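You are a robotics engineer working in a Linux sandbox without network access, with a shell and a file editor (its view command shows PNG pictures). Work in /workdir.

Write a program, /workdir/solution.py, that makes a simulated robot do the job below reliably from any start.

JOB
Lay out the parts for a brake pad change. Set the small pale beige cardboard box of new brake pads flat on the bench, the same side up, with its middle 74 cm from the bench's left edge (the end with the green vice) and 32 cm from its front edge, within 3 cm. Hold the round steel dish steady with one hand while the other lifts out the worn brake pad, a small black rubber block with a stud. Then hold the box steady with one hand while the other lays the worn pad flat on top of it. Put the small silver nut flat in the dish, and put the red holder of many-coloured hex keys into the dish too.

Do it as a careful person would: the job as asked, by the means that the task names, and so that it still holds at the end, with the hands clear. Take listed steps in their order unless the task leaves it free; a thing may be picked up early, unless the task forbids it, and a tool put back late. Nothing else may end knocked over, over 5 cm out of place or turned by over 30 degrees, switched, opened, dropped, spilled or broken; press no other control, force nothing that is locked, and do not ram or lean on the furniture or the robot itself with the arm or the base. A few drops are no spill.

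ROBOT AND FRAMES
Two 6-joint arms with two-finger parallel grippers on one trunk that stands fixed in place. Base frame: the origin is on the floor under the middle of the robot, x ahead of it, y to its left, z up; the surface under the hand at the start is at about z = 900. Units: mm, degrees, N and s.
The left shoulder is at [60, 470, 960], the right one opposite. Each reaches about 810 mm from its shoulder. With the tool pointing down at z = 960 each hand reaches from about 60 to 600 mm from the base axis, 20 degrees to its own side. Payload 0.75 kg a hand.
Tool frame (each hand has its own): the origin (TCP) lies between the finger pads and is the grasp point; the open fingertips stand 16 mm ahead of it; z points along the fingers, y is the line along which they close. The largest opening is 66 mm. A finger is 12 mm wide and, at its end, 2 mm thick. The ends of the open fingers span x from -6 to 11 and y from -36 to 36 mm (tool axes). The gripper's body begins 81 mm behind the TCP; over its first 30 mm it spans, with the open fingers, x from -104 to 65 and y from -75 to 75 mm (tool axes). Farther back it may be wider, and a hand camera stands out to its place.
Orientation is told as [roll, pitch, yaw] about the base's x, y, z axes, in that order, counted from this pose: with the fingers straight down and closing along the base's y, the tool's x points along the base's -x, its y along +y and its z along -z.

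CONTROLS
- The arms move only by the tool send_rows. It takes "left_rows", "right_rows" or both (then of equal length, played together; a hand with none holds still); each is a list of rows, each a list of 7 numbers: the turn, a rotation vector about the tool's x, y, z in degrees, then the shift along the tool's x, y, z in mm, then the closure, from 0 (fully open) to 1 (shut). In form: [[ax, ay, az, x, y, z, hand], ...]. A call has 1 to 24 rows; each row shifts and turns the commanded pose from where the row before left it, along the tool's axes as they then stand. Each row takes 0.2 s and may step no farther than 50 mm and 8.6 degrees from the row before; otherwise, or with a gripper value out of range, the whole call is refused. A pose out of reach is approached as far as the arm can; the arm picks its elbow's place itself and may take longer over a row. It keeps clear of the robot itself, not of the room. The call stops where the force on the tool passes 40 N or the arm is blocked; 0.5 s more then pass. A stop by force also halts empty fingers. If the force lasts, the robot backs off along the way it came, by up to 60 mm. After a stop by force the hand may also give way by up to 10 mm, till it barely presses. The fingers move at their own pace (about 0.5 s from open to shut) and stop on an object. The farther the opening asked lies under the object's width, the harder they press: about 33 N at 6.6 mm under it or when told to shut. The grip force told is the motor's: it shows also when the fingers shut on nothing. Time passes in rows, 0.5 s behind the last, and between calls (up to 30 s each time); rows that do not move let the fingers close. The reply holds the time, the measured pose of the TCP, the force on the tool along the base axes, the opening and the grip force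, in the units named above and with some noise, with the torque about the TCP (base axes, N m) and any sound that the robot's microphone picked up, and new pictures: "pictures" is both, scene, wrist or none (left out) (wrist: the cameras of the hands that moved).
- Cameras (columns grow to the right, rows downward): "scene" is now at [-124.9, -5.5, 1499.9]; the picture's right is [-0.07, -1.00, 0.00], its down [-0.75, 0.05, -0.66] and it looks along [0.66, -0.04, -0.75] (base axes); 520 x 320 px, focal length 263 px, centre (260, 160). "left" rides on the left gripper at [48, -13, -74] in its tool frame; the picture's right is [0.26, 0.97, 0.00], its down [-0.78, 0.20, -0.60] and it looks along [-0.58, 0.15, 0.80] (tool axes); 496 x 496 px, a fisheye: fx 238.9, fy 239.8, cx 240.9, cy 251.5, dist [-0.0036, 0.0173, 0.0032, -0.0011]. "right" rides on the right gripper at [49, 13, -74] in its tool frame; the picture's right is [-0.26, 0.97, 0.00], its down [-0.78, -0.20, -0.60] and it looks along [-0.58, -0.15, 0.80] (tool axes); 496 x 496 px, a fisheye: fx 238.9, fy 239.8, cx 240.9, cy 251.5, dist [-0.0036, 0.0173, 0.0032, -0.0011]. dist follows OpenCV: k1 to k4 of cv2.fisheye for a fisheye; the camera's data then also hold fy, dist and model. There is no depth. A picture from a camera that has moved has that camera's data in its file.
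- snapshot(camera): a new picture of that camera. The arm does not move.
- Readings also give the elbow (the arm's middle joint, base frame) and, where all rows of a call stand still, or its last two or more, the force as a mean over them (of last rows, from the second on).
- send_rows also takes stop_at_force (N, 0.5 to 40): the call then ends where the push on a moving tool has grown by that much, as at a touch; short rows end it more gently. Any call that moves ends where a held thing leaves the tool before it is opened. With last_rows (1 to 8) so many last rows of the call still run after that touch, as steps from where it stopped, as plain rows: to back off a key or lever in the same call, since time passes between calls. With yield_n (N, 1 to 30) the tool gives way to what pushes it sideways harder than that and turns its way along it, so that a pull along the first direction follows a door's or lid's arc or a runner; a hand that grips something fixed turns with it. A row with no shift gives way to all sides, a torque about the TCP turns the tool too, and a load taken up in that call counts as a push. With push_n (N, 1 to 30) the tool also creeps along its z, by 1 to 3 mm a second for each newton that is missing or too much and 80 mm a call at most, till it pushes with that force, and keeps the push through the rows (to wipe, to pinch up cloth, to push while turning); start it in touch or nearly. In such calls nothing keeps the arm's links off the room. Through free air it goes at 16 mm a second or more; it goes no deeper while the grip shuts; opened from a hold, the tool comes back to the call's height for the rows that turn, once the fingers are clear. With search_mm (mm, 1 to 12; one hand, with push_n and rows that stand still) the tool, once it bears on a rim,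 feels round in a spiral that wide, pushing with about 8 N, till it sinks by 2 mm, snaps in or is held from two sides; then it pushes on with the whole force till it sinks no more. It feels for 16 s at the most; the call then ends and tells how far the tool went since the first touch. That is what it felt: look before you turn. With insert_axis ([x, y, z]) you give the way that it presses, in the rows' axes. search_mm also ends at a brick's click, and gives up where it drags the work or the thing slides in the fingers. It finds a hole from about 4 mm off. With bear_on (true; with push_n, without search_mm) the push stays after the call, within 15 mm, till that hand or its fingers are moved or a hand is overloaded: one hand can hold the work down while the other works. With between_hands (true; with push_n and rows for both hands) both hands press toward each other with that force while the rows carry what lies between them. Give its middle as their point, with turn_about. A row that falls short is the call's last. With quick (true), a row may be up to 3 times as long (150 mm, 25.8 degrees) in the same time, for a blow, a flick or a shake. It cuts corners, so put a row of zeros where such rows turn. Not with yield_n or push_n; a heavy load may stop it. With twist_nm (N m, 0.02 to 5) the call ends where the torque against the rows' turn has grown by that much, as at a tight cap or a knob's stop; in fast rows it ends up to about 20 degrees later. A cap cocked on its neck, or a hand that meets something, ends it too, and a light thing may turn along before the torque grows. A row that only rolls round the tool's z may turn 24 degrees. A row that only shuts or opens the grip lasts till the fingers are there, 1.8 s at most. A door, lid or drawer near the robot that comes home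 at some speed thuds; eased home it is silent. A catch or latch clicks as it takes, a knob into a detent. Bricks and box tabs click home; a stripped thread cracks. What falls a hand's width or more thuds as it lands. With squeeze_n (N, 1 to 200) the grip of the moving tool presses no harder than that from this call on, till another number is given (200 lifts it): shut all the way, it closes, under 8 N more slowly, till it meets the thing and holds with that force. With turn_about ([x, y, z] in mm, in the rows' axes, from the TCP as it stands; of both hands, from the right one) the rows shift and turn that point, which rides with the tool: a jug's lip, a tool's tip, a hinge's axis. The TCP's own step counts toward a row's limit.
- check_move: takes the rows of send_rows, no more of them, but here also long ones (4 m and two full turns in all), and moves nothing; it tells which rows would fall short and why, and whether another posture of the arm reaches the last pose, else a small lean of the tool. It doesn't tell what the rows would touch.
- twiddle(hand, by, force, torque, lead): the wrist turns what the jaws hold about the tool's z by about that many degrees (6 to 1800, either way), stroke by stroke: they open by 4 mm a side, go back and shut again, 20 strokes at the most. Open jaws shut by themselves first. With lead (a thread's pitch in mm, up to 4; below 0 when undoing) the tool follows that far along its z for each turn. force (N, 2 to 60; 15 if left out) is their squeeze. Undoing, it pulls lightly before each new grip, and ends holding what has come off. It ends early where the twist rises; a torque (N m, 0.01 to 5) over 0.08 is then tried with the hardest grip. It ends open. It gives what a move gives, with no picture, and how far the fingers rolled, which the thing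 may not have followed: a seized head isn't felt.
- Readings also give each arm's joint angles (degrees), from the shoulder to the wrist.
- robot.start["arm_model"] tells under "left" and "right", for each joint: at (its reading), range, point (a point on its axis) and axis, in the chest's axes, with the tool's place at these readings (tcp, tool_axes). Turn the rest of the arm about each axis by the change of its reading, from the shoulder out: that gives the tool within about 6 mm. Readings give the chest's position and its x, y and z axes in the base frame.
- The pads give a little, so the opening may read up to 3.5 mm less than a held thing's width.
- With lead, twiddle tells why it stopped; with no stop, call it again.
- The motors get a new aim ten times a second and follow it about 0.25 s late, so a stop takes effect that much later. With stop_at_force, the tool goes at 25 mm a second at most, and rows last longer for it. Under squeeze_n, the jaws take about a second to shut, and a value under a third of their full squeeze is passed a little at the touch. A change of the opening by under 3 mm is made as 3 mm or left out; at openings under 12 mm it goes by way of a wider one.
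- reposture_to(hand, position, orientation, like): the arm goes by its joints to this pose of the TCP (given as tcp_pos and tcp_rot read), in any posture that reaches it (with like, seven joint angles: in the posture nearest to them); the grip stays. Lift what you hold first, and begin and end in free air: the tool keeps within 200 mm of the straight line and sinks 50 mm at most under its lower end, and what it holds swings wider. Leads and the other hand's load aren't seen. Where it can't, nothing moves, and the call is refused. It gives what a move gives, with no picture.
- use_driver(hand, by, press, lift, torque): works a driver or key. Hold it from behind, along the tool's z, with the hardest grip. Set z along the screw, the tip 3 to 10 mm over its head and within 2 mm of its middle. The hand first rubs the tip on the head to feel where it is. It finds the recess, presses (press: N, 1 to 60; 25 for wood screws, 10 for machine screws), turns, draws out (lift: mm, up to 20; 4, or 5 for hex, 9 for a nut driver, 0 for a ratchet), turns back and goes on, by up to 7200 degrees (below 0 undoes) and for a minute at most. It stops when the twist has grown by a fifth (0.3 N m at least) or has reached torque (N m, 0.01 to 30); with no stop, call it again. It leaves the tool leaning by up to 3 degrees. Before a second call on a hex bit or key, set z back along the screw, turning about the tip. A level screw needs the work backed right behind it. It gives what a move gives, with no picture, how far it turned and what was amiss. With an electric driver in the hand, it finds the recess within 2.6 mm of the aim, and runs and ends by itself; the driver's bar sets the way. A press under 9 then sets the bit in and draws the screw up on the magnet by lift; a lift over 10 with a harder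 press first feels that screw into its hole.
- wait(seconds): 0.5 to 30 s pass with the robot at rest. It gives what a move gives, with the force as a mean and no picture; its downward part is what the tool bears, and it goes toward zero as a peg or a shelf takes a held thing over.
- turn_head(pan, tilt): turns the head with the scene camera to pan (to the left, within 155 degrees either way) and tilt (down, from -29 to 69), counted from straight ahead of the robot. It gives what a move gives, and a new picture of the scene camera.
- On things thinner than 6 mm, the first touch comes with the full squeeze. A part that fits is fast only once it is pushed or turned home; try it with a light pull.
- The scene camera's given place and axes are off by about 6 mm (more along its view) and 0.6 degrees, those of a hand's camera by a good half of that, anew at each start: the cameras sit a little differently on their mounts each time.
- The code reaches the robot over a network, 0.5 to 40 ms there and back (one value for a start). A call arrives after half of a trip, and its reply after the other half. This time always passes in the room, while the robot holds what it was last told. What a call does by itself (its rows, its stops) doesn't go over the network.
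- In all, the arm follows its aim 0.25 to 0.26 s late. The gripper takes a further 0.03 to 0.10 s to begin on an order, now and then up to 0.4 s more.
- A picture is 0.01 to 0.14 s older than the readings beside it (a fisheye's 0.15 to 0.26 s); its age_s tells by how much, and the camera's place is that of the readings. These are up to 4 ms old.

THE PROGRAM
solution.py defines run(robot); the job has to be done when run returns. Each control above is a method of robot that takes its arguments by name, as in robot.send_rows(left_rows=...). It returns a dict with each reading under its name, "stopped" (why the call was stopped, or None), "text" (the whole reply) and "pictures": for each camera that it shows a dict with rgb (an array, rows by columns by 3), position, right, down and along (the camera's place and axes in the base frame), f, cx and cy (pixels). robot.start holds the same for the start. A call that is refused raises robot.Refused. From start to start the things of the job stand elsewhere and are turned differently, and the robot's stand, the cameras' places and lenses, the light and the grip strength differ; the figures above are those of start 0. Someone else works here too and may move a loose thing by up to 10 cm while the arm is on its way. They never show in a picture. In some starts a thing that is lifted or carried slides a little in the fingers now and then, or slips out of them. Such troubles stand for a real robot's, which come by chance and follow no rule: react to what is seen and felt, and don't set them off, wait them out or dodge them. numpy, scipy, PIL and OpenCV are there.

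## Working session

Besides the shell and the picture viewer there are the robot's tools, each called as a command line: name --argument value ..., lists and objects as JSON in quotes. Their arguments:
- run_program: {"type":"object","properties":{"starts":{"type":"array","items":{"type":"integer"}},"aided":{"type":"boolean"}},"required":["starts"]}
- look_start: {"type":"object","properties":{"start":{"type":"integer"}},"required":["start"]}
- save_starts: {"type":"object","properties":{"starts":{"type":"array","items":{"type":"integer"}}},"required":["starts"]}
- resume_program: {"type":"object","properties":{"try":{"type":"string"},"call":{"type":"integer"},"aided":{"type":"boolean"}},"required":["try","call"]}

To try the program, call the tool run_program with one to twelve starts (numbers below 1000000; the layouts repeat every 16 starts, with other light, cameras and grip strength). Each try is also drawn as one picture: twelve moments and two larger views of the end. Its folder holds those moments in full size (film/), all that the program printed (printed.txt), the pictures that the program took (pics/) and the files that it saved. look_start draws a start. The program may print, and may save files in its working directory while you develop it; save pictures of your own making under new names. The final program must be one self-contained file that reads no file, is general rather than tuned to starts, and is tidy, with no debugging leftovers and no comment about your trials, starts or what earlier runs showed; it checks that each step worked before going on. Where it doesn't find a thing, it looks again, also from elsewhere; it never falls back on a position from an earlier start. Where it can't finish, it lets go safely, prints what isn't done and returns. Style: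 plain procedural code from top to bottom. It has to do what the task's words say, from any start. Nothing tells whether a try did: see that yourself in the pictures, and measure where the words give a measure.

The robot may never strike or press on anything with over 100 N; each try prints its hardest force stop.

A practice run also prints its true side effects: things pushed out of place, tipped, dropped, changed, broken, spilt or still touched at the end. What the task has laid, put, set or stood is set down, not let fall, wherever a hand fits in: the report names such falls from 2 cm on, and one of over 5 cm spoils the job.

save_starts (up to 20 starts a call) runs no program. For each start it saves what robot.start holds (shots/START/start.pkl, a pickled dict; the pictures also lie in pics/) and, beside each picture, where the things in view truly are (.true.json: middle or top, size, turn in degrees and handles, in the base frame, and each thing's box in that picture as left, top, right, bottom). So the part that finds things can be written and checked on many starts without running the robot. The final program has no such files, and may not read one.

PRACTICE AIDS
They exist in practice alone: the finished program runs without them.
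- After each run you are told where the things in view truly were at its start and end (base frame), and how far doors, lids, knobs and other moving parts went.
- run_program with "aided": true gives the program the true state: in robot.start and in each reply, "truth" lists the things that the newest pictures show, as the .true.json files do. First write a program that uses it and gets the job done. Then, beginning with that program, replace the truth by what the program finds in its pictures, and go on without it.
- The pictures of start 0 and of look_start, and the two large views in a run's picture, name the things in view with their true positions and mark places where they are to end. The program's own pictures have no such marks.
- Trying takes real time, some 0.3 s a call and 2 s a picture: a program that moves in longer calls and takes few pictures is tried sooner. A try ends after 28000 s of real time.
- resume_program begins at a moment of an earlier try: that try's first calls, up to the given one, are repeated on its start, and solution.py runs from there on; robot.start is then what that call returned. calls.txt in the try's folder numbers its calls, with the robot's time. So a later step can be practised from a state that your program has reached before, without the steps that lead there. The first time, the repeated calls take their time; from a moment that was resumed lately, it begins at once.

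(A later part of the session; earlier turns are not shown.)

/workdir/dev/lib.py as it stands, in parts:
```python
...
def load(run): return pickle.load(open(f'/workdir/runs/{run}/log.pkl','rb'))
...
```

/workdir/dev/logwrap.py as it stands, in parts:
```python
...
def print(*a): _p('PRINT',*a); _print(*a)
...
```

```bash
cd /workdir/dev; cat parts/60_plan.py
```

```text
# ---------------------------------------------------------------- choosing how to take hold

def lattice(*ranges, spacing=14):
    return grid(*[np.linspace(low, high, math.ceil((high - low) / spacing) + 1) for low, high in ranges])


def gripper_points(opening):
    finger = np.concatenate([FINGER[:4] + part * (FINGER[4:] - FINGER[:4]) for part in np.linspace(0, 1, 10)])
    finger = finger + [0, opening / 2, 0]
    return np.concatenate([finger, finger * [1, -1, 1], *[lattice(*block) for block in GRIPPER_BLOCKS]])


def thing_points(kind):
    length, width, height = SIZE[kind]
    return lattice((-length / 2, length / 2), (-width / 2, width / 2), (0, height), spacing=8)


def distance_to(thing, points):
    """How far the points are from the thing; of the dish, only the wall counts."""
    local = apply(np.linalg.inv(thing.pose), points)
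    size = np.array(SIZE[thing.kind])
    if thing.kind == "dish":
        foot, wall = np.array([DISH_FLOOR_RADIUS + 1, DISH_FLOOR]), np.array([12.5, 27.0])
        off = np.stack([np.hypot(local[..., 0], local[..., 1]), local[..., 2]], axis=-1) - foot
        return np.linalg.norm(off - np.clip(off @ wall / (wall @ wall), -0.5, 1)[..., None] * wall, axis=-1) - 1.5
    beyond = abs(local - [0, 0, size[2] / 2]) - size / 2
    return np.linalg.norm(np.maximum(beyond, 0), axis=-1) + np.minimum(beyond.max(axis=-1), 0)


def clearance(w, points, ignored=()):
    gaps = [distance_to(thing, points).min(axis=-1) for kind, thing in w.things.items() if kind not in ignored]
    return np.min([np.full(points.shape[:-2], 100.0), *gaps], axis=0)


def crowding(gap, wanted):
    """What it costs to have less than the wanted gap; steeply more for next to none."""
    short = max(0.0, 1 - gap / wanted)
    return wanted * (short**2 + 3 * short**7) + 100 * (short > 0.93)


def room_taken(T, opening):
    """The room that a gripper needs to come down to the pose T."""
    return cKDTree(np.concatenate([apply(raised(T, lift), gripper_points(opening)) for lift in (0, 25, 50)]))


def busy_room(w, hand):
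    """The room that the other hand takes up while it holds something, or None."""
    for other in w.hands.values():
        if other is not hand and other.grip:
            return cKDTree(apply(true_pose(other), gripper_points(other.width)))
    return None


def awkwardness(w, hand, T, points, ignored, other):
    """What speaks against this pose: a long reach, a joint near its limit, a thing or the `other` gripper close by."""
    far = stretch(hand.name, T)
    if far > LONGEST_STRETCH:
        return math.inf
    _, _, _, roll, bend, twist = joints(hand.name, T)
    if not (25 < bend < 120 and abs(roll) < 100 and abs(twist) < 155):
        return math.inf
    body, points = points[:, 2] < -20, apply(T, points)
    cost = max(0.0, far - 560)**2 / 100 + (abs(twist) / 90)**2 + crowding(clearance(w, points, ignored), 14)
    cost += crowding(points[body, 2].min() - BENCH_Z, 18) + crowding(WORK_DEPTH + 30 - points[:, 0].max(), 30)
    return cost + (crowding(other.query(points, distance_upper_bound=45)[0].min(), 45) if other else 0)


def grip_pose(kind, place, azimuth, tilt, offset):
    """The tool around a thing that lies along `azimuth`, `offset` short of its middle."""
    height = GRIP[kind][0] + 4.5 * math.sin(math.radians(tilt))
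    return hand_pose(place - offset * heading(azimuth) + [0, 0, height], azimuth, tilt)


def new_plan(hand, thing, T, opening, squeeze, cost, **more):
    """A way to grip: `grip` is the tool's pose on the thing, and `body` the thing in the tool's frame."""
    grip = np.linalg.inv(thing.pose) @ T
    return SimpleNamespace(hand=hand, kind=thing.kind, grip=grip, opening=opening, squeeze=squeeze, cost=cost,
                           body=apply(np.linalg.inv(grip), thing_points(thing.kind)), helper=None, **more)


def targets(w, kind):
    """Where the thing may be set down: its place, the way it lies there, and what speaks against that."""
    if kind == "box":
        return [(w.goal, azimuth, abs(wrap(azimuth - 90, 180)) / 10) for azimuth in range(0, 360, 5)]
    if kind == "pad":
        box = w.things["box"]
        right = heading(wrap(box.yaw + 90, 180) - 90)
        return [(box.place + shift * right + [0, 0, SIZE["box"][2]], azimuth,
                 (wrap(azimuth - box.yaw, 180) / 18)**2 + abs(shift - 15) / 5)
                for shift in (15, 20, 25) for azimuth in range(20, 140, 5)]
    floor = w.things["dish"].place + [0, 0, DISH_FLOOR]
    if kind == "nut":
        across = bearing(SHOULDER["right"], floor) + 90
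        return [(floor + 41 * heading(side), azimuth, abs(wrap(side - across, 180)) / 15)
                for side in range(0, 360, 30) for azimuth in range(0, 360, 20)]
    body = thing_points(kind)
    gaps = {azimuth: clearance(w, apply(pose(turn("z", azimuth), floor), body), [kind, "dish"])
            for azimuth in range(0, 360, 5)}
    return [(floor, azimuth, crowding(gap, 14)) for azimuth, gap in gaps.items()]


def plan_set_down(w, plan, places):
    """The least cost, and the tool's pose, for setting down on one of the `places` a thing that is held so."""
    points, other = gripper_points(min(SIZE[plan.kind][1] + RELEASE_GAP, plan.opening)), busy_room(w, plan.hand)
    best, best_pose = math.inf, None
    for lean in range(0, 28, 4) if plan.kind == "pad" else (0,):
        for place, azimuth, cost in sorted(places, key=lambda each: each[2]):
            if cost + lean / 2 < best:
                T = grip_pose(plan.kind, place, azimuth, plan.tilt + lean, plan.offset)
                T = raised(T, place[2] - apply(T, plan.body)[:, 2].min())
                ignored = [plan.kind, "box"] if place[2] > BENCH_Z + DISH_FLOOR else [plan.kind]
                cost += lean / 2 + awkwardness(w, plan.hand, T, points, ignored, other)
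                if cost < best:
                    best, best_pose = cost, T
    return best, best_pose


def plan_grip(w, kind):
    """The best way to take the thing, with a view to setting it down and, for the pad, to steadying the dish."""
    thing, (_, squeeze, openings, tilts, offsets) = w.things[kind], GRIP[kind]
    azimuths = range(0, 360, 15) if kind == "nut" else (thing.yaw, thing.yaw + 180)
    ignored = [kind, "box"] if thing.place[2] > BENCH_Z + DISH_FLOOR else [kind]
    plans = []
    for name, opening, tilt, offset in itertools.product(["right"] if kind == "pad" else SIDE, openings, tilts, offsets):
        if offset < 0 and tilt > 30:
            continue  # The finger would lean on the pad's stud.
        hand, points = w.hands[name], gripper_points(opening)
        poses = [grip_pose(kind, thing.place, azimuth, tilt, offset) for azimuth in azimuths]
        costs = [awkwardness(w, hand, T, points, ignored, None) for T in poses]
        cost = min(costs) + abs(offset) / 6 + abs(tilt - 20) / 15 + openings[0] - opening
        plans.append(new_plan(hand, thing, poses[np.argmin(costs)], opening, squeeze, cost, tilt=tilt, offset=offset))
    best, places = math.inf, targets(w, kind)
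    for plan in sorted(plans, key=lambda plan: plan.cost):
        if plan.cost < best:
            plan.cost += plan_set_down(w, plan, places)[0]
        if plan.cost < best and kind == "pad" and thing.place[2] == BENCH_Z + DISH_FLOOR:
            plan.helper = plan_hold(w, "dish", thing.pose @ plan.grip)
            plan.cost += plan.helper.cost
        best = min(best, plan.cost)
    return min(plans, key=lambda plan: plan.cost)


def plan_hold(w, kind, work):
    """The best way for the left hand to steady the dish or the box while the right one is at the pose `work`."""
    thing, hand = w.things[kind], w.hands["left"]
    if kind == "dish":
        opening, squeeze = 34.0, 8
        poses = [hand_pose(thing.place + 69 * heading(side) + [0, 0, 31], side + 180, 22, roll)
                 for side in range(30, 240, 10) for roll in (90, -90)]
    else:
        opening, squeeze = FULL_OPENING, 12
        along = wrap(thing.yaw + 90, 180) - 90
        poses = [grip_pose(kind, thing.place, along, tilt, 40) for tilt in range(25, 50, 4)]
    points, other = gripper_points(opening), room_taken(work, 30)
    costs = [awkwardness(w, hand, T, points, [kind], other) for T in poses]
    return new_plan(hand, thing, poses[np.argmin(costs)], opening, squeeze, min(costs))


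def waiting_pose(w, hand):
    """Where the right hand can keep the pad, out of the dish, while the left goes over to the box."""
    plan, dish, other = hand.load, w.things["dish"], busy_room(w, hand)
    points = np.concatenate([gripper_points(hand.width), plan.body])
    poses = [(grip_pose("pad", dish.place + far * heading(side) + [0, 0, CARRY_HEIGHT], azimuth, plan.tilt, plan.offset),
              abs(side + 50) / 30 + far / 20)
             for side in range(-150, -39, 15) for far in (120, 140, 160) for azimuth in (50, 70, 90)]
    return min(poses, key=lambda each: each[1] + awkwardness(w, hand, each[0], points, (), other))[0]


# ---------------------------------------------------------------- ways across the bench

def within_reach(hand, T):
    """The pose, drawn toward the shoulder if it is too far."""
    wrist = T[:3, 3] - WRIST_TO_TCP * T[:3, 2] - SHOULDER[hand.name]
    most = math.sqrt((LONGEST_STRETCH + 1)**2 - wrist[2]**2)
    return shifted(T, wrist * [1, 1, 0] * min(0.0, most / math.hypot(*wrist[:2]) - 1))


def way_across(hand, A, B, bulge=0.0):
    """Poses from A to B that turn the hand the way its wrist allows; `bulge` bends the way sideways."""
    def twist(T):
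        ahead = bearing(SHOULDER[hand.name], T[:3, 3])
        return ahead + wrap(bearing([0, 0], T[:2, 1]) - 90 - ahead)

    spin = twist(B) - twist(A)
    lean = Rotation.from_matrix(A[:3, :3].T @ turn("z", -spin) @ B[:3, :3]).as_rotvec()
    start, end = apply(A, TIP), apply(B, TIP)
    aside = bulge * heading(bearing(start, end) + 90)
    count = math.ceil(max((np.linalg.norm(end - start) + abs(bulge)) / 12, abs(spin) / 5, 1))
    way = []
    for part in np.linspace(0, 1, count + 1):
        axes = turn("z", spin * part) @ A[:3, :3] @ Rotation.from_rotvec(lean * part).as_matrix()
        way.append(pose(axes, start + (end - start) * part + aside * math.sin(math.pi * part) - axes @ TIP))
    return way


def low_legs(w, hand, goal, spare):
    """A way for the load to above `goal` in level legs: low ones, and a higher one where something is in the way."""
    start, body = true_pose(hand), hand.load.body
    points, lifts = np.concatenate([gripper_points(hand.width), body]), np.arange(0, 72, 4)
    choices = []
    for bulge in (0,) if hand.load.kind == "pad" else (0, 60, -60):
        way = [raised(T, BENCH_Z + CARRY_HEIGHT - apply(T, body)[:, 2].min())
               for T in way_across(hand, start, goal, bulge)]
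        needs = []
        for T in way:
            tight = clearance(w, apply(T, points) + np.outer(lifts, [0, 0, 1])[:, None]) < CARRY_GAP
            needs.append(max([ground(w, apply(T, body).mean(axis=0)) - BENCH_Z, *lifts[tight] + 4]))
        high = np.flatnonzero(np.convolve(needs, [1, 1, 1])[1:-1])
        first, last = (high[0], high[-1]) if len(high) else (0, 0)
        first, last = first if first > 2 else 0, last if last < len(way) - 3 else len(way) - 1
        legs = [[within_reach(hand, raised(T, lift + spare)) for T in leg] for leg, lift in
                ((way[:first + 1], 0), (way[first:last + 1], max(needs)), (way[last:], 0)) if len(leg) > 1]
        astray = any(stretch(hand.name, T) > LONGEST_STRETCH or apply(T, TIP) @ w.inward < w.front + 60
                     or apply(T, points)[:, 0].max() > WORK_DEPTH for T in way[2:-2])
        choices.append((len(way) + (last - first) * max(needs) / 15 + 1000 * (astray and bulge != 0), legs))
    return min(choices, key=lambda each: each[0])[1]
```

```bash
cd /workdir/dev; cat parts/70_steps.py
```

```text
# ---------------------------------------------------------------- looking

def hand_picture(w, hand):
    take_all_readings(w, w.robot.wait(seconds=0.5))
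    view = new_view(w.robot.snapshot(camera=hand.name)["pictures"][hand.name])
    view.pose = true_pose(hand) @ hand.mount
    view.clear = unhidden(w, hand, view)
    view.tints = tints(view)
    return view


def learn_offset(hand, reading, view):
    tool = view.pose @ np.linalg.inv(hand.mount)
    hand.off_axes, hand.off_place = reading[:3, :3].T @ tool[:3, :3], tool[:3, 3] - reading[:3, 3]
    hand.fixed_at = reading


def look(w, hand):
    """A picture of the hand's camera. It also sets right where the hand is thought to be."""
    view = hand_picture(w, hand)
    without_things(view, w.things.values())
    fresh = (np.linalg.norm(hand.reading[:3, 3] - hand.fixed_at[:3, 3]) < 70
             and angle_between(hand.reading, hand.fixed_at) < 15)
    if locate(view, w.grain, (9,) if fresh else (36, 12, 6)):
        learn_offset(hand, hand.reading, view)
    return view


def survey(w):
    """Map the bench, measure its edges, and find the things."""
    for hand in w.hands.values():
        park(w, hand, 550)
    head_views = [new_view(w.robot.turn_head(pan=pan, tilt=50)["pictures"]["scene"]) for pan in (-5, 25)]
    hand_views, last = [], {}
    for hand in w.hands.values():
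        for tip, azimuth, tilt in SURVEY[hand.name]:
            travel(w, hand, hand_pose(tip, azimuth, tilt))
            hand_views.append(hand_picture(w, hand))
            last[hand.name] = (hand.reading, hand_views[-1])
        park(w, hand)
    head_views, hand_views = map_bench(head_views, hand_views)
    for name, (reading, view) in last.items():
        learn_offset(w.hands[name], reading, view)

    outward, front = find_edge(hand_views, 180 + np.arange(-8, 8.1, 0.25))
    leftward, left = find_edge(hand_views, [outward - 90])
    w.inward, w.front = -heading(outward), -front
    w.goal = w.inward * (w.front + GOAL_FROM_FRONT) + heading(leftward) * (left - GOAL_FROM_LEFT) + [0, 0, BENCH_Z]

    for kind in KINDS:
        thing = find(w, kind, hand_views)
        if thing:
            w.things[kind] = thing
    for view in head_views + hand_views:
        without_things(view, w.things.values())
    w.grain = blend([grain_of(view) for view in head_views + hand_views])


def search(w, kind):
    """Look for the thing from one place after another, the nearest to where it last was first."""
    last = w.things.pop(kind, None)
    near = last.place if last else w.goal
    posts = [(hand, hand_pose((x, SIDE[hand.name] * y, 1040), -SIDE[hand.name] * azimuth, tilt))
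             for hand in w.hands.values() if not hand.grip for x, y, azimuth, tilt in SEARCH_POSTS]
    for hand, T in sorted(posts, key=lambda post: apart(near, apply(post[1], [0, 0, 150]))):
        thing = find(w, kind, [look_from(w, hand, T)])
        if thing:
            w.things[kind] = thing
            return
    w.anywhere.add(kind)
    raise Trouble(f"The {kind} is nowhere to be seen.")


def look_from(w, hand, T):
    make_room(w, hand)
    travel(w, hand, T)
    set_opening(w, hand, FULL_OPENING)
    return look(w, hand)


def relocate(w, hand, kind):
    """See where the thing has come to lie: first from where the hand is, then from elsewhere."""
    set_opening(w, hand, FULL_OPENING)
    if not update(w, kind, look(w, hand)):
        search(w, kind)


def update(w, kind, view):
    """Note where the view shows the thing, and move along what lies in or on it. False if it does not show it."""
    old = w.things[kind]
    new = recognise(w, old, view) or find(w, kind, [view], old.place)
    if new:
        w.things[kind] = new_thing(kind, *new.place, old.yaw + wrap(new.yaw - old.yaw, 180))
        for each in list(w.things.values()):
            if base_of(each.place) == kind:
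                w.things[each.kind] = new_thing(each.kind, *each.place[:2] + (new.place - old.place)[:2],
                                                each.place[2], each.yaw)
    return new is not None


# ---------------------------------------------------------------- handling

def travel(w, hand, T):
    """Take the empty hand to T, above all the things."""
    ends = [raised(end, max(0.0, TRAVEL_Z - apply(end, TIP)[2])) for end in (true_pose(hand), T)]
    way = [within_reach(hand, each) for each in way_across(hand, *ends)[::3] + [ends[1], T]]
    for _ in range(3):
        if drive(w, hand, way, 40):
            return
        nearest = min(range(len(way)), key=lambda k: np.linalg.norm(miss(hand, way[k])))
        way = way[nearest:]
    raise Trouble(f"The {hand.name} arm is held up.")


def park(w, hand, aside=430):
    travel(w, hand, hand_pose((300, SIDE[hand.name] * aside, 1090)))


def make_room(w, hand):
    """Park the other hand, unless it has something to hold."""
    for other in w.hands.values():
        if other is not hand and not other.grip and abs(other.reading[1, 3]) < 400:
            park(w, other)


def rise(w, hand):
    top = min(55, TRAVEL_Z - apply(true_pose(hand), TIP)[2])
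    if top > 0:
        drive(w, hand, [within_reach(hand, raised(true_pose(hand), lift)) for lift in (top / 4, top / 2, top)], 10)


def close_in(w, plan):
    """Bring the open fingers around the thing, looking at each stage. False if it is not where it was."""
    hand, kind = plan.hand, plan.kind
    make_room(w, hand)
    planned = w.things[kind]
    T = planned.pose @ plan.grip
    over = planned.place[2] + SIZE[kind][2] - apply(T, TIP)[2]
    travel(w, hand, within_reach(hand, raised(T, over + 50)))
    set_opening(w, hand, plan.opening)
    for lift in (over + 14, 3):
        if not update(w, kind, look(w, hand)):
            rise(w, hand)
            relocate(w, hand, kind)
            return False
        thing = w.things[kind]
        if np.linalg.norm(thing.place - planned.place) > 12 or abs(thing.yaw - planned.yaw) > 8:
            return False
        T = thing.pose @ plan.grip
        if not settle(w, hand, within_reach(hand, raised(T, lift))):
            return False
    return drive(w, hand, [raised(T, -2.5 if kind in ("pad", "nut") else 0)], 4, touching=True)


def grasp(w, plan):
    """Grip the thing as planned. False, with the hand open and drawn up, if that did not work."""
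    hand = plan.hand
    if plan.cost > 260:
        raise Trouble(f"No hand can get at the {plan.kind}.")
    if not close_in(w, plan):
        rise(w, hand)
        return False
    hand.grip = plan
    set_opening(w, hand, 0, plan.squeeze)
    if not holds(hand):
        let_go(w, hand)
    return hand.grip is not None


def let_go(w, hand):
    """Open the fingers, no wider than there is room for, and draw the hand up."""
    plan, load = hand.grip, hand.load
    hand.grip = hand.load = None
    if load:
        T = true_pose(hand) @ np.linalg.inv(load.grip)
        w.things[load.kind] = new_thing(load.kind, *T[:2, 3], ground(w, T[:3, 3]), bearing([0, 0], T[:2, 0]))
    if plan:
        set_opening(w, hand, min(plan.opening, SIZE[plan.kind][1] + RELEASE_GAP) if load else plan.opening)
        rise(w, hand)


def pick_up(w, kind):
    """Grip the thing in order to lift it, and hand back the hand that has it."""
    for _ in range(6):
        plan = plan_grip(w, kind)
        if (not plan.helper or grasp(w, plan.helper)) and grasp(w, plan):
            hand, thing = plan.hand, w.things.pop(kind)
            plan.body = plan.body + true_pose(hand)[2, :3] * min(0.0, 3 - miss(hand, thing.pose @ plan.grip)[2])
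            hand.load = plan
            w.anywhere.add(kind)
            return hand
        if plan.helper:
            make_room(w, plan.helper.hand)
            let_go(w, plan.helper.hand)
    raise Trouble(f"The {kind} could not be gripped.")


def carry(w, hand, T):
    """Carry the load to above the pose T; higher, if something holds it up."""
    for spare in (0, 12, 24):
        if all(settle(w, hand, leg[0], 2.5) and drive(w, hand, leg[1:], 14) and np.linalg.norm(miss(hand, leg[-1])) < 20
               for leg in low_legs(w, hand, T, spare)):
            return
    raise Trouble(f"The {hand.name} arm is held up.")


def set_down_pose(w, plan):
    _, T = plan_set_down(w, plan, targets(w, plan.kind))
    if T is None:
        raise Trouble(f"The place for the {plan.kind} is out of reach.")
    return T


def set_down(w, hand):
    """Carry the load to its place and lower it till it stands."""
    base = BASE_FOR.get(hand.load.kind)
    for _ in range(3):
        T = set_down_pose(w, hand.load)
        carry(w, hand, T)
        view = look(w, hand)
        if base:
            planned = w.things[base].place
            update(w, base, view)
            T = shifted(T, w.things[base].place - planned)
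            if apart(w.things[base].place, planned) > 12:
                continue
        if settle(w, hand, within_reach(hand, raised(T, max(9, miss(hand, T)[2] - 8)))):
            settle(w, hand, raised(T, 9))
        # A load that has slid down in the fingers stands before the hand has come all the way.
        if math.hypot(*miss(hand, T)[:2]) < 8 and miss(hand, T)[2] < 25:
            drive(w, hand, [raised(T, -4)], 3, touching=True)
            return
    raise Trouble(f"The {hand.load.kind} cannot be lowered to its place.")


def steady_box(w, hand):
    """Let the left hand go over from the dish to the box, while this hand keeps the pad out of the way."""
    carry(w, hand, waiting_pose(w, hand))
    let_go(w, w.hands["left"])
    if not any(grasp(w, plan_hold(w, "box", set_down_pose(w, hand.load))) for _ in range(4)):
        raise Trouble("The box could not be held.")


def free_hands(w):
    """Lower what is still being carried onto what is under it, and let go of everything."""
    for hand in sorted(w.hands.values(), key=lambda hand: not hand.load):
        if hand.load:
            body = apply(true_pose(hand), hand.load.body)
            with contextlib.suppress(Slip):
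                drive(w, hand, [raised(true_pose(hand), ground(w, body.mean(axis=0)) - body[:, 2].min() - 3)], 4, True)
        let_go(w, hand)


# ---------------------------------------------------------------- the job

def lies_right(w, kind, slack=0):
    """Whether the thing was last seen where it is to end."""
    if kind not in w.things or base_of(w.things[kind].place) != BASE_FOR.get(kind):
        return False
    place = w.things[kind].place
    if kind == "box":
        return apart(place, w.goal) < 10 + slack
    if kind == "pad":
        along, across, _ = abs(apply(np.linalg.inv(w.things["box"].pose), place))
        return along < 38 + slack and across < 13 + slack
    off_middle = apart(place, w.things["dish"].place)
    return abs(off_middle - 42) < 14 + slack if kind == "nut" else off_middle < 15 + slack


def move(w, kind):
    """Take the thing to its place, and see whether it lies there."""
    for each in ("dish", "box", kind):
        if each not in w.things:
            search(w, each)
    if kind != "pad" and lies_right(w, kind):
        return True
    hand = pick_up(w, kind)
    try:
        if kind == "pad":
            steady_box(w, hand)
        set_down(w, hand)
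        laid = True
    except Slip as slip:
        print(slip)
        laid = kind != "pad"
    let_go(w, hand)
    free_hands(w)
    relocate(w, hand, kind)
    return laid and lies_right(w, kind)


def inspect(w):
    """Look everything over from above, and hand back what is not in its place any more."""
    middle = (w.things["dish"].place + w.things["box"].place) / 2
    view = look_from(w, w.hands["left"], hand_pose(middle + [-25, 25, 125], -45, 20))
    for kind in KINDS:
        update(w, kind, view)
    return [kind for kind in STEPS if not lies_right(w, kind, 6)]


def run(robot):
    w = SimpleNamespace(robot=robot, hands={name: new_hand(name, robot.start) for name in SIDE}, things={},
                        anywhere=set(), grain=None)
    for hand in w.hands.values():
        hand.mount = camera_mount(hand, robot.start["pictures"][hand.name])
    undone = list(STEPS)
    for _ in range(16):
        try:
            if w.grain is None:
                survey(w)
            if move(w, undone[0]):
                undone = undone[1:] or inspect(w)
        except (Trouble, robot.Refused) as trouble:
            print(trouble)
            free_hands(w)
            w.things.pop(undone[0], None)
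        if not undone:
            break
    with contextlib.suppress(Trouble):
        for hand in w.hands.values():
            park(w, hand)
    print("Not done: " + "; ".join(STEPS[kind] for kind in undone) if undone else "All parts are laid out.")
```

```bash
cd /workdir/dev; cat tr.sh; W=230 sh tr.sh 015_start4 100 155 | head -120
```

```text
# tr.sh run from to
awk -v a=${2:-0} -v b=${3:-9999} '$1+0>=a && $1+0<=b && $1 ~ /^[0-9]+$/' /workdir/runs/$1/trace.txt | sed -E 's/ 900.0 yaw/ yaw/; s/ tilt 0 z.*//; s/\.0([],| ])/\1/g; s/ +/ /g; s/ -> / /; s/\[ /[/g; s/recognise/rec/; s/set_opening/open/; s/NOT LOCATED/NL/' | cut -c1-${W:-170}
 100 look right off [-1.6 -4. 5.4] [-0.7 -1.1 5.5] tip [552.8 30.8 994.5] 
 100 rec 0.95 pad 556.3 43 932 yaw 59.2 | true [567, 42] yaw -121.0
 100 lies_right ('pad', True) 
 100 close_in nut left cost 3.2 [311.3 206.3 902.5] az -60 tilt 30 tw -60 offset 0 open 36
 103 open left 36: 36 force 0.2 
 105 look left off [-0.6 -3.6 -0.1] [-0.1 0.1 1.9] tip [313.1 207.6 957.3] 
 105 rec 0.90 nut 310.8 205.3 yaw 0 | true [312, 210] yaw 53.0
 106 settle 1 calls miss [-1. -0.6 -1.3] stretch 304 
 108 look left off [-0.6 -3.6 -0.9] [-0.3 -0.2 2.1] tip [309.7 204.7 919.6] 
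 108 rec 0.94 nut 311.8 206.6 yaw -0 | true [312, 210] yaw 53.0
 109 settle 1 calls miss [-1.1 0.2 0.2] stretch 296 
 110 drive touch miss [-0. 1.1 2.7] F [-2.9, 3.1, 18.8] 
 111 open left 0: 15.2 force 33.1 
 111 set_down nut
 111 carry [440.7 -57.8 916.5] az -60 tilt 30 tw -60
 111 low_legs [(13, 18), (14, 58)] 
 112 settle 1 calls miss [-2.5 -0.1 -1.9] stretch 301 
 114 settle 1 calls miss [1.9 0.7 1.5] stretch 439 
 115 carry width 15.2 tip [439.5 -57.9 961.1] 
 117 look left off [-0.3 -1.6 -1.3] [-0.2 -0.1 2. ] tip [439.8 -56. 960.7] 
 117 rec 0.20 no dish 420.2 -22.3 yaw 0 | true [420, -20] yaw -90.0
 117 find dish [50. 47. 31.] None 
 118 settle 1 calls miss [0.1 0.2 -1.4] stretch 576 
 121 settle 3 calls miss [0.1 -0.5 1.4] stretch 568 
 122 drive touch miss [1.1 -0.5 4.3] F [9.5, -11.6, 11.8] 
 123 open left 33: 33.2 force 0.1 
 124 relocate nut
 125 open left 66: 66 force 0.1 
 127 look left off [0.6 -1.6 -0.7] [-0. 0.4 2.2] tip [444. -57.8 977.1] 
 127 rec 0.97 nut 442.6 -58.2 914 yaw -0 | true [442, -57] yaw 60.0
 127 lies_right ('nut', True) 
 127 close_in keys right cost 3.2 [514. -183.5 910.5] az 116 tilt 20 tw -244 offset 8 open 58
 131 open right 58: 57.8 force 0 
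 133 look right off [-1.1 -1. 3. ] [0.9 -1.2 4.6] tip [513.8 -180.7 983.8] 
 133 rec 0.57 no keys 510.5 -176.3 yaw 115.7 | true [510, -174] yaw -65.0
 133 find keys [56. 26. 22.] keys 510.4 -171.8 yaw 115.3 | true [510, -174] yaw -65.0
 137 settle 4 calls miss [-0.6 -0.1 -0.9] stretch 566 
 139 look right off [-0.8 -1.2 2.4] [1. -1.7 4.7] tip [513.8 -179.2 940.9] 
 139 rec 0.79 keys 509.7 -176.5 yaw 115 | true [510, -174] yaw -65.0
 141 settle 2 calls miss [0. 0.6 -1.1] stretch 554 
 142 drive touch miss [0.3 -1.6 -1.7] F [27.8, 13.3, 1.6] 
 143 open right 0: 35.5 force 33.1 
 143 set_down keys
 143 carry [412.3 -23.6 924.5] az 10 tilt 20 tw 10
 143 low_legs [(10, 18), (14, 58)] 
 145 settle 2 calls miss [-1.3 -0.1 -0.9] stretch 559 
 147 settle 1 calls miss [0.3 -0.2 -0.3] stretch 581 
 148 !! STOP send_rows stopped in row 5 (right hand): the force on the tool passed its limit at 40 N (the readings are from after the stop); the commanded pose is now the measured one
 148 low_legs [(13, 70)] 
 149 settle 1 calls miss [0.9 1. 4.9] stretch 587 
 150 !! STOP send_rows stopped in row 4 (right hand): the force on the tool passed its limit at 40 N (the readings are from after the stop); the commanded pose is now the measured one
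 150 low_legs [(13, 82)] 
 150 settle 0 calls miss [0. 0. -4.9] stretch 586 
 151 !! STOP send_rows stopped in row 4 (right hand): the force on the tool passed its limit at 40 N (the readings are from after the stop); the commanded pose is now the measured one
 151 PRINT The right arm is held up.
 152 !! STOP send_rows stopped in row 5 (right hand): the force on the tool passed its limit at 40 N (the readings are from after the stop); the commanded pose is now the measured one
 153 open right 52: 52.5 force 0 
 154 free_hands 3 
 154 search keys
```

```bash
cd /workdir/dev; cat f1.py; python3 f1.py 015_start4 140 156 right; W=230 sh tr.sh 015_start4 154 196 | head -70
```

```text
import sys
from lib import *
L=load(sys.argv[1])
for i in range(int(sys.argv[2]),int(sys.argv[3])+1):
    n,kw,r=L[i]
    h=sys.argv[4]
    if h+'_tcp_pos' not in r: print(i,n); continue
    print(i,n,len(kw.get(h+'_rows',[])),'t',r.get('t'),r[h+'_tcp_pos'],r[h+'_tcp_rot'],'F',r[h+'_contact_force'],'w',r[h+'_width'],r[h+'_joint angles'])
140 send_rows 8 t 299.8 [515.8, -182.8, 928.8] [-0.8, -18.6, 120.3] F [23.1, 10.9, 3.8] w 57.8 [25.4, 40.3, 0.0, 55.8, 18.6, 85.0, -96.6]
141 send_rows 5 t 301.4 [515.0, -184.0, 926.2] [-0.5, -18.6, 120.3] F [24.9, 12.6, 1.9] w 57.8 [25.4, 40.3, 0.0, 56.4, 18.6, 84.7, -96.8]
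142 send_rows 5 t 302.9 [515.2, -186.1, 922.6] [-0.5, -18.0, 119.9] F [27.8, 13.3, 1.6] w 57.8 [25.4, 40.0, 0.0, 57.4, 18.0, 83.8, -96.7]
143 send_rows 3 t 304.4 [515.3, -186.6, 922.8] [-0.6, -17.8, 120.0] F [17.7, 7.5, -0.6] w 35.5 [25.4, 40.0, 0.0, 57.4, 17.9, 83.8, -96.7]
144 send_rows 7 t 307.6 [513.0, -187.4, 936.4] [0.3, -17.8, 119.6] F [-1.2, -0.7, -11.2] w 35.5 [25.4, 39.6, 0.0, 55.5, 17.7, 86.8, -95.6]
145 send_rows 5 t 309.1 [514.1, -186.7, 941.9] [-0.3, -17.9, 120.3] F [1.1, 1.0, -10.2] w 35.5 [25.4, 39.4, 0.0, 54.8, 17.8, 87.1, -95.9]
146 send_rows 22 t 314.1 [523.4, -90.3, 938.9] [-1.2, -17.8, 77.3] F [0.3, -1.4, 1.1] w 35.5 [35.7, 43.6, 0.0, 47.8, 11.2, 74.7, -43.1]
147 send_rows 10 t 316.6 [521.4, -90.0, 982.3] [-0.7, -17.8, 77.0] F [-29.5, -22.0, -11.7] w 35.5 [35.8, 44.1, 0.0, 38.5, 11.1, 83.5, -41.1]
148 send_rows 24 t 318.0 [517.0, -85.1, 978.2] [-0.2, -16.9, 73.0] F [-24.3, -16.0, -10.7] w 35.5 [36.9, 44.0, 0.0, 39.2, 9.8, 82.9, -36.2]
149 send_rows 7 t 320.8 [517.7, -84.2, 1000.8] [-0.6, -17.5, 73.2] F [-2.7, -1.9, -0.3] w 35.5 [36.9, 45.1, 0.0, 33.1, 9.8, 87.3, -35.5]
150 send_rows 24 t 322.1 [514.4, -85.9, 1002.8] [-1.0, -17.1, 70.8] F [-27.7, -21.2, -14.2] w 35.5 [37.4, 43.2, 0.0, 36.1, 8.5, 85.9, -32.8]
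151 send_rows 24 t 324.4 [511.4, -86.3, 1004.7] [-1.4, -16.7, 69.2] F [-28.0, -21.7, -12.9] w 35.5 [37.9, 42.1, 0.0, 37.6, 7.4, 85.3, -30.8]
152 send_rows 24 t 325.9 [512.4, -87.5, 992.7] [-1.2, -16.5, 69.1] F [-5.3, -2.6, -3.6] w 35.5 [37.7, 41.7, 0.0, 40.7, 7.5, 82.9, -31.2]
153 send_rows 3 t 327.2 [512.2, -87.5, 995.6] [-1.2, -16.5, 69.1] F [-20.4, -16.1, -8.9] w 52.5 [37.7, 41.7, 0.0, 40.1, 7.5, 83.5, -31.2]
154 send_rows 8 t 329.3 [510.5, -88.4, 1026.1] [-1.5, -17.0, 69.4] F [-27.2, -20.5, -12.0] w 52.5 [37.7, 43.0, 0.0, 32.0, 7.5, 89.8, -30.5]
155 send_rows 19 t 333.7 [301.2, -431.5, 1103.6] [1.4, 0.7, 4.5] F [9.7, 2.0, 4.2] w 52.5 [7.9, -20.8, 0.0, 102.8, 1.5, 98.6, 3.5]
156 send_rows 0 t 337.8 [300.5, -431.6, 1103.2] [1.4, 0.8, 4.5] F [7.3, 1.2, 2.1] w 52.5 [7.8, -20.8, 0.0, 102.9, 1.5, 98.7, 3.5]
 154 free_hands 3 
 154 search keys
 158 look left off [-0.6 -2. -1.2] [-0.4 0.2 2. ] tip [446.5 57.4 1036.4] 
 158 find keys [44. 39. 28.] None (3s)
 161 open right 66: 66 force 0.1 
 163 look right off [-1.2 -2. 3.2] [-1.5 -0.3 5.4] tip [449.2 -62.5 1044.6] 
 163 find keys [86. 42. 32.] keys 513.3 -83.7 yaw 76.3 | true [514, -82] yaw -105.0
 163 lies_right ('keys', False) 
 163 close_in keys right cost 27.2 [511.4 -91.5 911.6] az 76 tilt 35 tw 76 offset 8 open 58
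 165 open right 58: 58 force 0 
 167 look right off [-0.3 -1.7 3.4] [0.3 -1.4 5.3] tip [512.3 -86.6 981.2] 
 167 rec 0.86 keys 512.8 -85.2 yaw 75.1 | true [514, -82] yaw -105.0
 170 settle 3 calls miss [0.6 1.1 2.5] stretch 519 
 172 look right off [0.4 -3.6 3.3] [-0. -1.9 4.9] tip [512. -93.4 944.7] 
 172 rec 0.77 keys 512.7 -86.9 yaw 76.9 | true [514, -82] yaw -105.0
 173 settle 1 calls miss [-0.1 -0.2 1.2] stretch 513 
 174 drive touch miss [-0.4 0.1 0.5] F [-19.4, -10.9, -2.5] 
 175 open right 0: 35.5 force 33.2 
 175 set_down keys
 175 carry [412.9 -25.6 925.6] az 25 tilt 35 tw 25
 175 low_legs [(12, 58)] 
 177 settle 2 calls miss [0.4 -0.7 -0.9] stretch 530 
 179 carry width 35.5 tip [411.5 -26.5 964.7] 
 181 look right off [-1.6 -1.6 2.9] [-1.2 0.4 5.8] tip [408.9 -24.2 964.4] 
 181 rec 1.00 dish 419.5 -21.5 yaw 0 | true [420, -20] yaw -90.0
 183 settle 2 calls miss [0.4 1. -0.8] stretch 495 
 184 settle 1 calls miss [-0.1 -0.2 -2.2] stretch 487 
 185 drive touch miss [1.4 1. 5.4] F [1.5, 3.8, 9.6] 
 186 open right 52: 52.5 force 0 
 187 relocate keys
 188 open right 66: 66 force 0.1 
 190 look right off [-1.6 -2.5 2.3] [-1.3 0.2 5.9] tip [414.8 -24.1 987.2] 
 190 rec 0.82 keys 423.8 -18.8 914 yaw 25.1 | true [423, -18] yaw -156.0
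 190 lies_right ('keys', True) 
 190 inspect 
 194 look left off [-0.7 -1.8 -1.5] [-0.2 0.1 2. ] tip [463.8 42.8 1023.8] 
 194 rec 0.91 dish 420.6 -22.4 yaw 0 | true [420, -20] yaw -90.0
 194 rec 0.92 box 554.4 56.3 yaw 99.8 | true [556, 58] yaw -80.0
 194 rec 0.59 no keys 424.8 -19.8 914 yaw 25.1 | true [423, -18] yaw -156.0
 194 find keys [67. 34. 34.] keys 420.6 -19.2 914 yaw 24.8 | true [423, -18] yaw -156.0
 194 rec 0.95 pad 556.3 44.3 932 yaw 60.1 | true [567, 42] yaw -121.0
 194 rec 0.90 nut 441.4 -59 914 yaw 0 | true [442, -57] yaw 59.0
 194 lies_right ('box', True) 
 194 lies_right ('pad', True) 
 194 lies_right ('nut', True) 
 194 lies_right ('keys', True) 
 194 inspect [] (4s)
 196 PRINT All parts are laid out.
```

```bash
cd /workdir/dev; W=200 sh tr.sh 015_start10 140 160 | head -50; python3 f1.py 015_start10 148 156 right; ls /workdir/runs/015_start4; grep -v '^$' /workdir/runs/015_start4/calls.txt | sed -n 146,154p | cut -c1-600
```

```text
 140 settle 2 calls miss [0.6 -0.6 -1. ] stretch 518 
 142 look left off [-0.2 3.7 0.8] [0.4 -0.3 -1. ] tip [545.9 101.6 946.3] 
 142 rec 0.99 box 555.1 62.3 yaw 104.3 | true [558, 61] yaw -75.0
 144 settle 2 calls miss [-0.4 0.1 -1.5] stretch 513 
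 145 drive touch miss [-0.5 0.1 1.8] F [13.4, -5.8, -3.6] 
 146 open left 0: 49.2 force 9.5 
 146 set_down pad
 146 carry [551.8 35.7 937.2] az 60 tilt 44 tw 60
 146 low_legs [(19, 58)] 
 146 settle 0 calls miss [0. 0. 0.7] stretch 433 
 147 carry width 10.8 tip [550.5 37.1 962.2] 
 149 look right off [-4.6 2.6 2.5] [0.4 -1.3 2.2] tip [548.7 38.1 960.9] 
 149 rec 0.92 box 553.4 64.3 yaw 104.6 | true [557, 61] yaw -75.0
 152 settle 3 calls miss [0.5 0.4 -2.1] stretch 583 
 153 !! STOP send_rows stopped in row 5 (right hand): the force on the tool passed its limit at 40 N (the readings are from after the stop); the commanded pose is now the measured one
 153 settle 1 calls miss [1.5 -0.1 -0.6] stretch 582 
 154 drive touch miss [1.8 0.2 5.5] F [-0.2, 0.7, 0.7] 
 155 open right 27: 26.9 force 0.1 
 157 open left 66: 66 force 0 
 158 free_hands 2 
 158 relocate pad
 159 open right 66: 66 force 0.1 
148 wait 0 t 332.0 [548.9, 28.1, 972.4] [-0.9, -42.4, 61.3] F [-24.2, -22.5, -4.9] w 10.8 [42.1, 50.3, 0.0, 36.9, 15.1, 52.8, -23.6]
149 snapshot
150 send_rows 6 t 334.2 [547.4, 31.1, 964.9] [-1.7, -42.7, 63.4] F [4.1, 3.2, 6.4] w 10.8 [42.3, 50.6, 0.0, 38.1, 16.0, 51.3, -26.0]
151 send_rows 5 t 335.8 [549.1, 28.5, 958.2] [-1.5, -42.4, 62.8] F [3.0, 4.1, 4.0] w 10.8 [42.0, 50.6, 0.0, 39.2, 16.2, 50.5, -26.1]
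152 send_rows 5 t 337.3 [550.9, 28.0, 962.2] [-1.4, -42.8, 62.9] F [-1.2, -1.4, -0.7] w 10.8 [41.8, 50.6, 0.0, 38.5, 16.6, 50.9, -26.4]
153 send_rows 5 t 338.7 [551.8, 27.5, 956.9] [-1.8, -42.9, 62.9] F [16.7, 13.2, 4.1] w 10.8 [41.8, 50.5, 0.0, 39.9, 16.5, 49.5, -26.7]
154 send_rows 9 t 341.0 [552.0, 27.7, 950.0] [-2.2, -43.2, 63.6] F [-0.2, 0.7, 0.7] w 10.8 [41.7, 50.4, 0.0, 41.5, 17.2, 47.8, -28.0]
155 send_rows 3 t 342.1 [551.7, 27.6, 949.6] [-2.2, -43.1, 63.6] F [0.1, -0.8, 0.0] w 26.9 [41.7, 50.4, 0.0, 41.5, 17.2, 47.9, -28.0]
156 send_rows 11 t 344.8 [551.1, 26.4, 1009.4] [-3.3, -43.4, 64.5] F [-24.9, -22.1, -7.8] w 26.9 [41.9, 51.0, 0.0, 28.9, 14.2, 58.8, -24.2]
calls.txt
film
film.png
log.pkl
moves.pkl
pics
printed.txt
solution.py
survey.pkl
trace.txt
views.pkl
146 314.1 s send_rows
147 316.6 s send_rows
148 318.0 s send_rows
149 320.8 s send_rows
150 322.1 s send_rows
151 324.4 s send_rows
152 325.9 s send_rows
153 327.2 s send_rows
154 329.3 s send_rows
```

```bash
cd /workdir/dev; cat lib.py | head -60; cat > k1.py <<'E'
import sys,glob,os
from lib import *
import numpy as np
for d in sorted(glob.glob('/workdir/runs/0*')):
    run=os.path.basename(d)
    if int(run[:3])<7 or not os.path.exists(d+'/log.pkl'): continue
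    try: L=load(run)
    except Exception as e: continue
    prev=None
    for i,(n,kw,r) in enumerate(L):
        if not isinstance(r,dict): continue
        if n=='send_rows' and r.get('stopped') and 'force' in r['stopped']:
            h='left' if 'left_rows' in kw else 'right'
            rows=np.array(kw[h+'_rows'])
            print(run,i,h,r['stopped'][8:18],'n',len(rows),'step',np.linalg.norm(rows[:6,3:6],axis=1).round(0),'q2,q3',prev[h+'_joint angles'][1],prev[h+'_joint angles'][3],'->',r[h+'_joint angles'][1],r[h+'_joint angles'][3],'F',r[h+'_contact_force'])
        if 'left_joint angles' in r: prev=r
E
python3 k1.py | head -60
```

```text
import glob, pickle
_src=''.join(open(f).read() for f in sorted(glob.glob('/workdir/dev/parts/*.py')))
exec(compile(_src,'solution','exec'))
np.set_printoptions(suppress=True,linewidth=200,precision=2)
def load(run): return pickle.load(open(f'/workdir/runs/{run}/log.pkl','rb'))
def logged(run):
    """world and views of a run: dict call -> (view, w)"""
    L=load(run); V,grain,inward,front=pickle.load(open(f'/workdir/runs/{run}/views.pkl','rb'))
    out={}
    for call,name,P,mount,width,things,truth,*rest in V:
        v=new_view(L[call][2]['pictures'][name]); v.pose=P
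        hands=rest[0] if rest else None
        w=SimpleNamespace(things=dict(things),grain=grain,inward=inward,front=front,hands=hands,truth=truth,anywhere=set(SIZE))
        if not hands:
            T=P@np.linalg.inv(mount); w.hands={name:SimpleNamespace(name=name,reading=T,off_axes=np.eye(3),off_place=np.zeros(3),width=width)}
        for k,x in w.hands.items():
            if not hasattr(x,'elbow'): x.elbow=np.array(L[call-1][2][k+'_elbow']); x.load=None
        h=w.hands[name]; h.mount=mount; v.clear=unhidden(w,h,v); v.tints=tints(v)
        out[call]=(v,w,h)
    return out
def draw(v,things,scale=2,cols=((0,255,0),(255,0,255),(0,255,255),(255,255,0),(255,0,0))):
    im=cv2.resize(np.clip(255*(v.rgb/255)**0.7,0,255).astype(np.uint8),None,fx=scale,fy=scale,interpolation=cv2.INTER_CUBIC)
    for t,c in zip(things,cols*5):
        if t is None: continue
        pts,_=outlines(t.kind,np.append(t.place,t.yaw)[None],v.pose[:3,3])
        for p in project(v,pts[0]): cv2.circle(im,tuple(np.int32((p+.5)*scale-.5)),1,c,-1)
    return im
def save(name,im): cv2.imwrite(name,im[...,::-1])
NAME={'box':'brake pad box','dish':'steel parts dish','pad':'worn brake block','nut':'nut','keys':'hex key set'}
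def surveyed(run):
    L=load(run); S=pickle.load(open(f'/workdir/runs/{run}/survey.pkl','rb')); _,grain,inward,front=pickle.load(open(f'/workdir/runs/{run}/views.pkl','rb'))
    views=[]; truth={}
    for call,name,P,mount,width,t in S:
        v=new_view(L[call][2]['pictures'][name]); v.pose=P; truth.update(t)
        h=SimpleNamespace(name=name,reading=P@np.linalg.inv(mount),off_axes=np.eye(3),off_place=np.zeros(3),width=width,load=None)
        v.clear=unhidden(SimpleNamespace(hands={name:h}),h,v); v.tints=tints(v); views.append(v)
    return views,SimpleNamespace(things={},inward=inward,front=front,anywhere=set(),truth=truth)
009_start5 240 right in row 2 ( n 2 step [15. 15.] q2,q3 51.2 19.2 -> 47.7 35.2 F [-14.0, -16.4, -7.1]
014_start1 110 right in row 5 ( n 6 step [29.  4.  4.  0.  0.  0.] q2,q3 50.7 36.2 -> 49.4 40.2 F [-21.0, -20.1, -5.7]
015_start10 153 right in row 5 ( n 5 step [22.  5.  0.  0.  0.] q2,q3 50.6 38.5 -> 50.5 39.9 F [16.7, 13.2, 4.1]
015_start4 148 right in row 5 ( n 24 step [20.  5.  5.  4.  4.  4.] q2,q3 44.1 38.5 -> 44.0 39.2 F [-24.3, -16.0, -10.7]
015_start4 150 right in row 4 ( n 24 step [24.  6.  6.  5.  5.  5.] q2,q3 45.1 33.1 -> 43.2 36.1 F [-27.7, -21.2, -14.2]
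015_start4 151 right in row 4 ( n 24 step [21.  6.  6.  5.  5.  5.] q2,q3 43.2 36.1 -> 42.1 37.6 F [-28.0, -21.7, -12.9]
015_start4 152 right in row 5 ( n 24 step [21.  4.  4.  4.  4.  4.] q2,q3 42.1 37.6 -> 41.7 40.7 F [-5.3, -2.6, -3.6]
```

```bash
cd /workdir/dev; W=170 sh tr.sh 015_start10 56 135 | grep -v 'settle 1 calls' | head -100
```

```text
 56 open left 66: 65.8 force 0 
 57 relocate box
 59 look left off [-0.9 3.3 -0.6] [0.1 -0.2 -0.9] tip [556.7 62.2 967.8] 
 59 rec 0.98 box 554.5 62.3 yaw 104.7 | true [558, 61] yaw -75.0
 59 lies_right ('box', True) 
 59 close_in dish left cost 15 [417.6 50.3 931. ] az -90 tilt 22 tw -0 offset open 34.0
 61 open left 34: 33.8 force 0 
 63 look left off [-0.1 3.4 -1.5] [-0.2 0.5 -0.8] tip [417.4 49.1 994.9] 
 63 rec 0.87 dish 418 -18.8 yaw -0 | true [420, -20] yaw -90.0
 66 look left off [0.3 4. -2.6] [0. 0.9 -1.1] tip [418.4 51.7 955.8] 
 66 rec 0.94 dish 418.1 -18.2 yaw 0 | true [420, -20] yaw -90.0
 68 drive touch miss [-1.5 -0.1 -2.9] F [4.1, -3.1, 4.6] 
 69 open left 0: 3.9 force 9.6 
 69 close_in pad right cost 51.4 [418.3 -32.7 916.9] az 90 tilt 32 tw -270 offset 14 open 30
 72 open right 30: 29.9 force 0.1 
 74 look right off [-1.3 0.5 2.8] [-0.3 -2. 1.6] tip [421.2 -33.8 975.6] 
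 74 rec 0.48 no pad 418.3 -18.7 914 yaw 90.1 | true [421, -21] yaw -99 tilt 2 z [914, 927] 
 74 find pad [89. 88. 88.] pad 410.3 -17.8 914 yaw 80.2 | true [421, -21] yaw -99 tilt 2 z [914, 927] 
 74 close_in False 
 77 open left 34: 33.8 force 0.1 
 78 close_in dish left cost 14.4 [430.1 49.7 931. ] az -100 tilt 22 tw -10 offset open 34.0
 81 look left off [-0.1 3.2 -1.1] [-0. 0.5 -0.8] tip [429.8 50.8 999.5] 
 81 rec 0.95 dish 413.3 -19.3 yaw -0 | true [415, -20] yaw -94.0
 84 look left off [0.2 3. -0.4] [-0.1 0.4 -0.8] tip [424.7 48. 958.7] 
 84 rec 0.96 dish 413.4 -19.3 yaw 0 | true [415, -20] yaw -94.0
 86 drive touch miss [0.2 -0. -1.1] F [-4.7, 3.3, 3.1] 
 87 open left 0: 2.5 force 10.2 
 87 close_in pad right cost 61.6 [403.2 -32.6 916.9] az 80 tilt 32 tw 80 offset 14 open 30
 90 look right off [-1.9 1.5 3.3] [-0.4 -1.4 1.9] tip [404.4 -33.2 973.5] 
 90 rec 0.46 no pad 405.6 -18.8 914 yaw 80.2 | true [430, -22] yaw -89 tilt 3 z [914, 928] 
 90 find pad [95. 94. 94.] pad 419 -20.1 914 yaw 89.7 | true [430, -22] yaw -89 tilt 3 z [914, 928] (4s)
 90 close_in False (4s)
 93 open left 34: 33.6 force 0.1 
 94 close_in dish left cost 14.5 [413.4 49.7 931. ] az -90 tilt 22 tw -0 offset open 34.0
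 97 look left off [-0.1 3.6 -1.3] [-0.2 0.5 -0.8] tip [413.5 49.2 988.9] 
 97 rec 0.88 dish 419 -21.2 yaw 0 | true [421, -23] yaw -88.0
 100 look left off [0. 3.6 -1.2] [-0.2 0.5 -0.8] tip [419.6 47. 954.5] 
 100 rec 0.94 dish 419.5 -21.4 yaw 0 | true [421, -23] yaw -88.0
 102 drive touch miss [0.8 -0.1 0.2] F [0.9, -1.8, 5.7] 
 103 open left 0: 3.7 force 10.2 
 103 close_in pad right cost 53.7 [425. -36.1 916.9] az 90 tilt 32 tw 90 offset 14 open 30
 106 look right off [-2.6 1.6 3.8] [-0. -1.5 1.8] tip [422.4 -38.2 973.1] 
 106 rec 0.87 pad 425 -20.3 914 yaw 98.1 | true [437, -21] yaw -80 tilt 2 z [914, 927] 
 106 close_in False 
 110 open left 34: 33.6 force 0.2 
 111 close_in dish left cost 15.7 [407.5 46.6 931. ] az -80 tilt 22 tw 10 offset open 34.0
 114 look left off [-0.1 3.6 -2. ] [-0.4 0.6 -0.9] tip [408. 46.6 993.1] 
 114 rec 0.92 dish 423.3 -21.1 yaw 0 | true [426, -22] yaw -83.0
 117 look left off [-0.7 3.7 -1.6] [-0.3 -0. -0.7] tip [410.1 47.3 953.9] 
 117 rec 0.99 dish 423.4 -21.3 yaw 0 | true [426, -22] yaw -83.0
 119 drive touch miss [1. 0.2 -0.2] F [1.6, -1.8, 5.8] 
 120 open left 0: 3.7 force 10.2 
 120 close_in pad right cost 57 [430.9 -34.1 916.9] az 98 tilt 32 tw -262 offset 14 open 30
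 124 look right NL off [-2.6 1.6 3.8] [-0. -1.5 1.8] tip [432.9 -34.2 973. ] 
 124 rec 0.86 pad 422.9 -20.2 914 yaw 97.1 | true [436, -22] yaw -83 tilt 3 z [915, 928] 
 127 look right NL off [-2.6 1.6 3.8] [-0. -1.5 1.8] tip [424.9 -34.5 935.7] 
 127 rec 0.97 pad 422.3 -18.5 914 yaw 98.5 | true [436, -22] yaw -83 tilt 3 z [915, 928] 
 129 drive touch miss [-0.3 1. 3.9] F [0, -0.2, 7.8] 
 130 open right 0: 10.8 force 31 
 130 carry [445.5 -148. 920.9] az 50 tilt 32 tw 50
 130 low_legs [(11, 58)] 
 132 carry width 10.8 tip [440.1 -142.3 958.3] 
 133 open left 34: 33.8 force 0 
 134 close_in box left cost 0.7 [544.4 101. 914.2] az -75 tilt 45 tw -75 offset open 66.0
```

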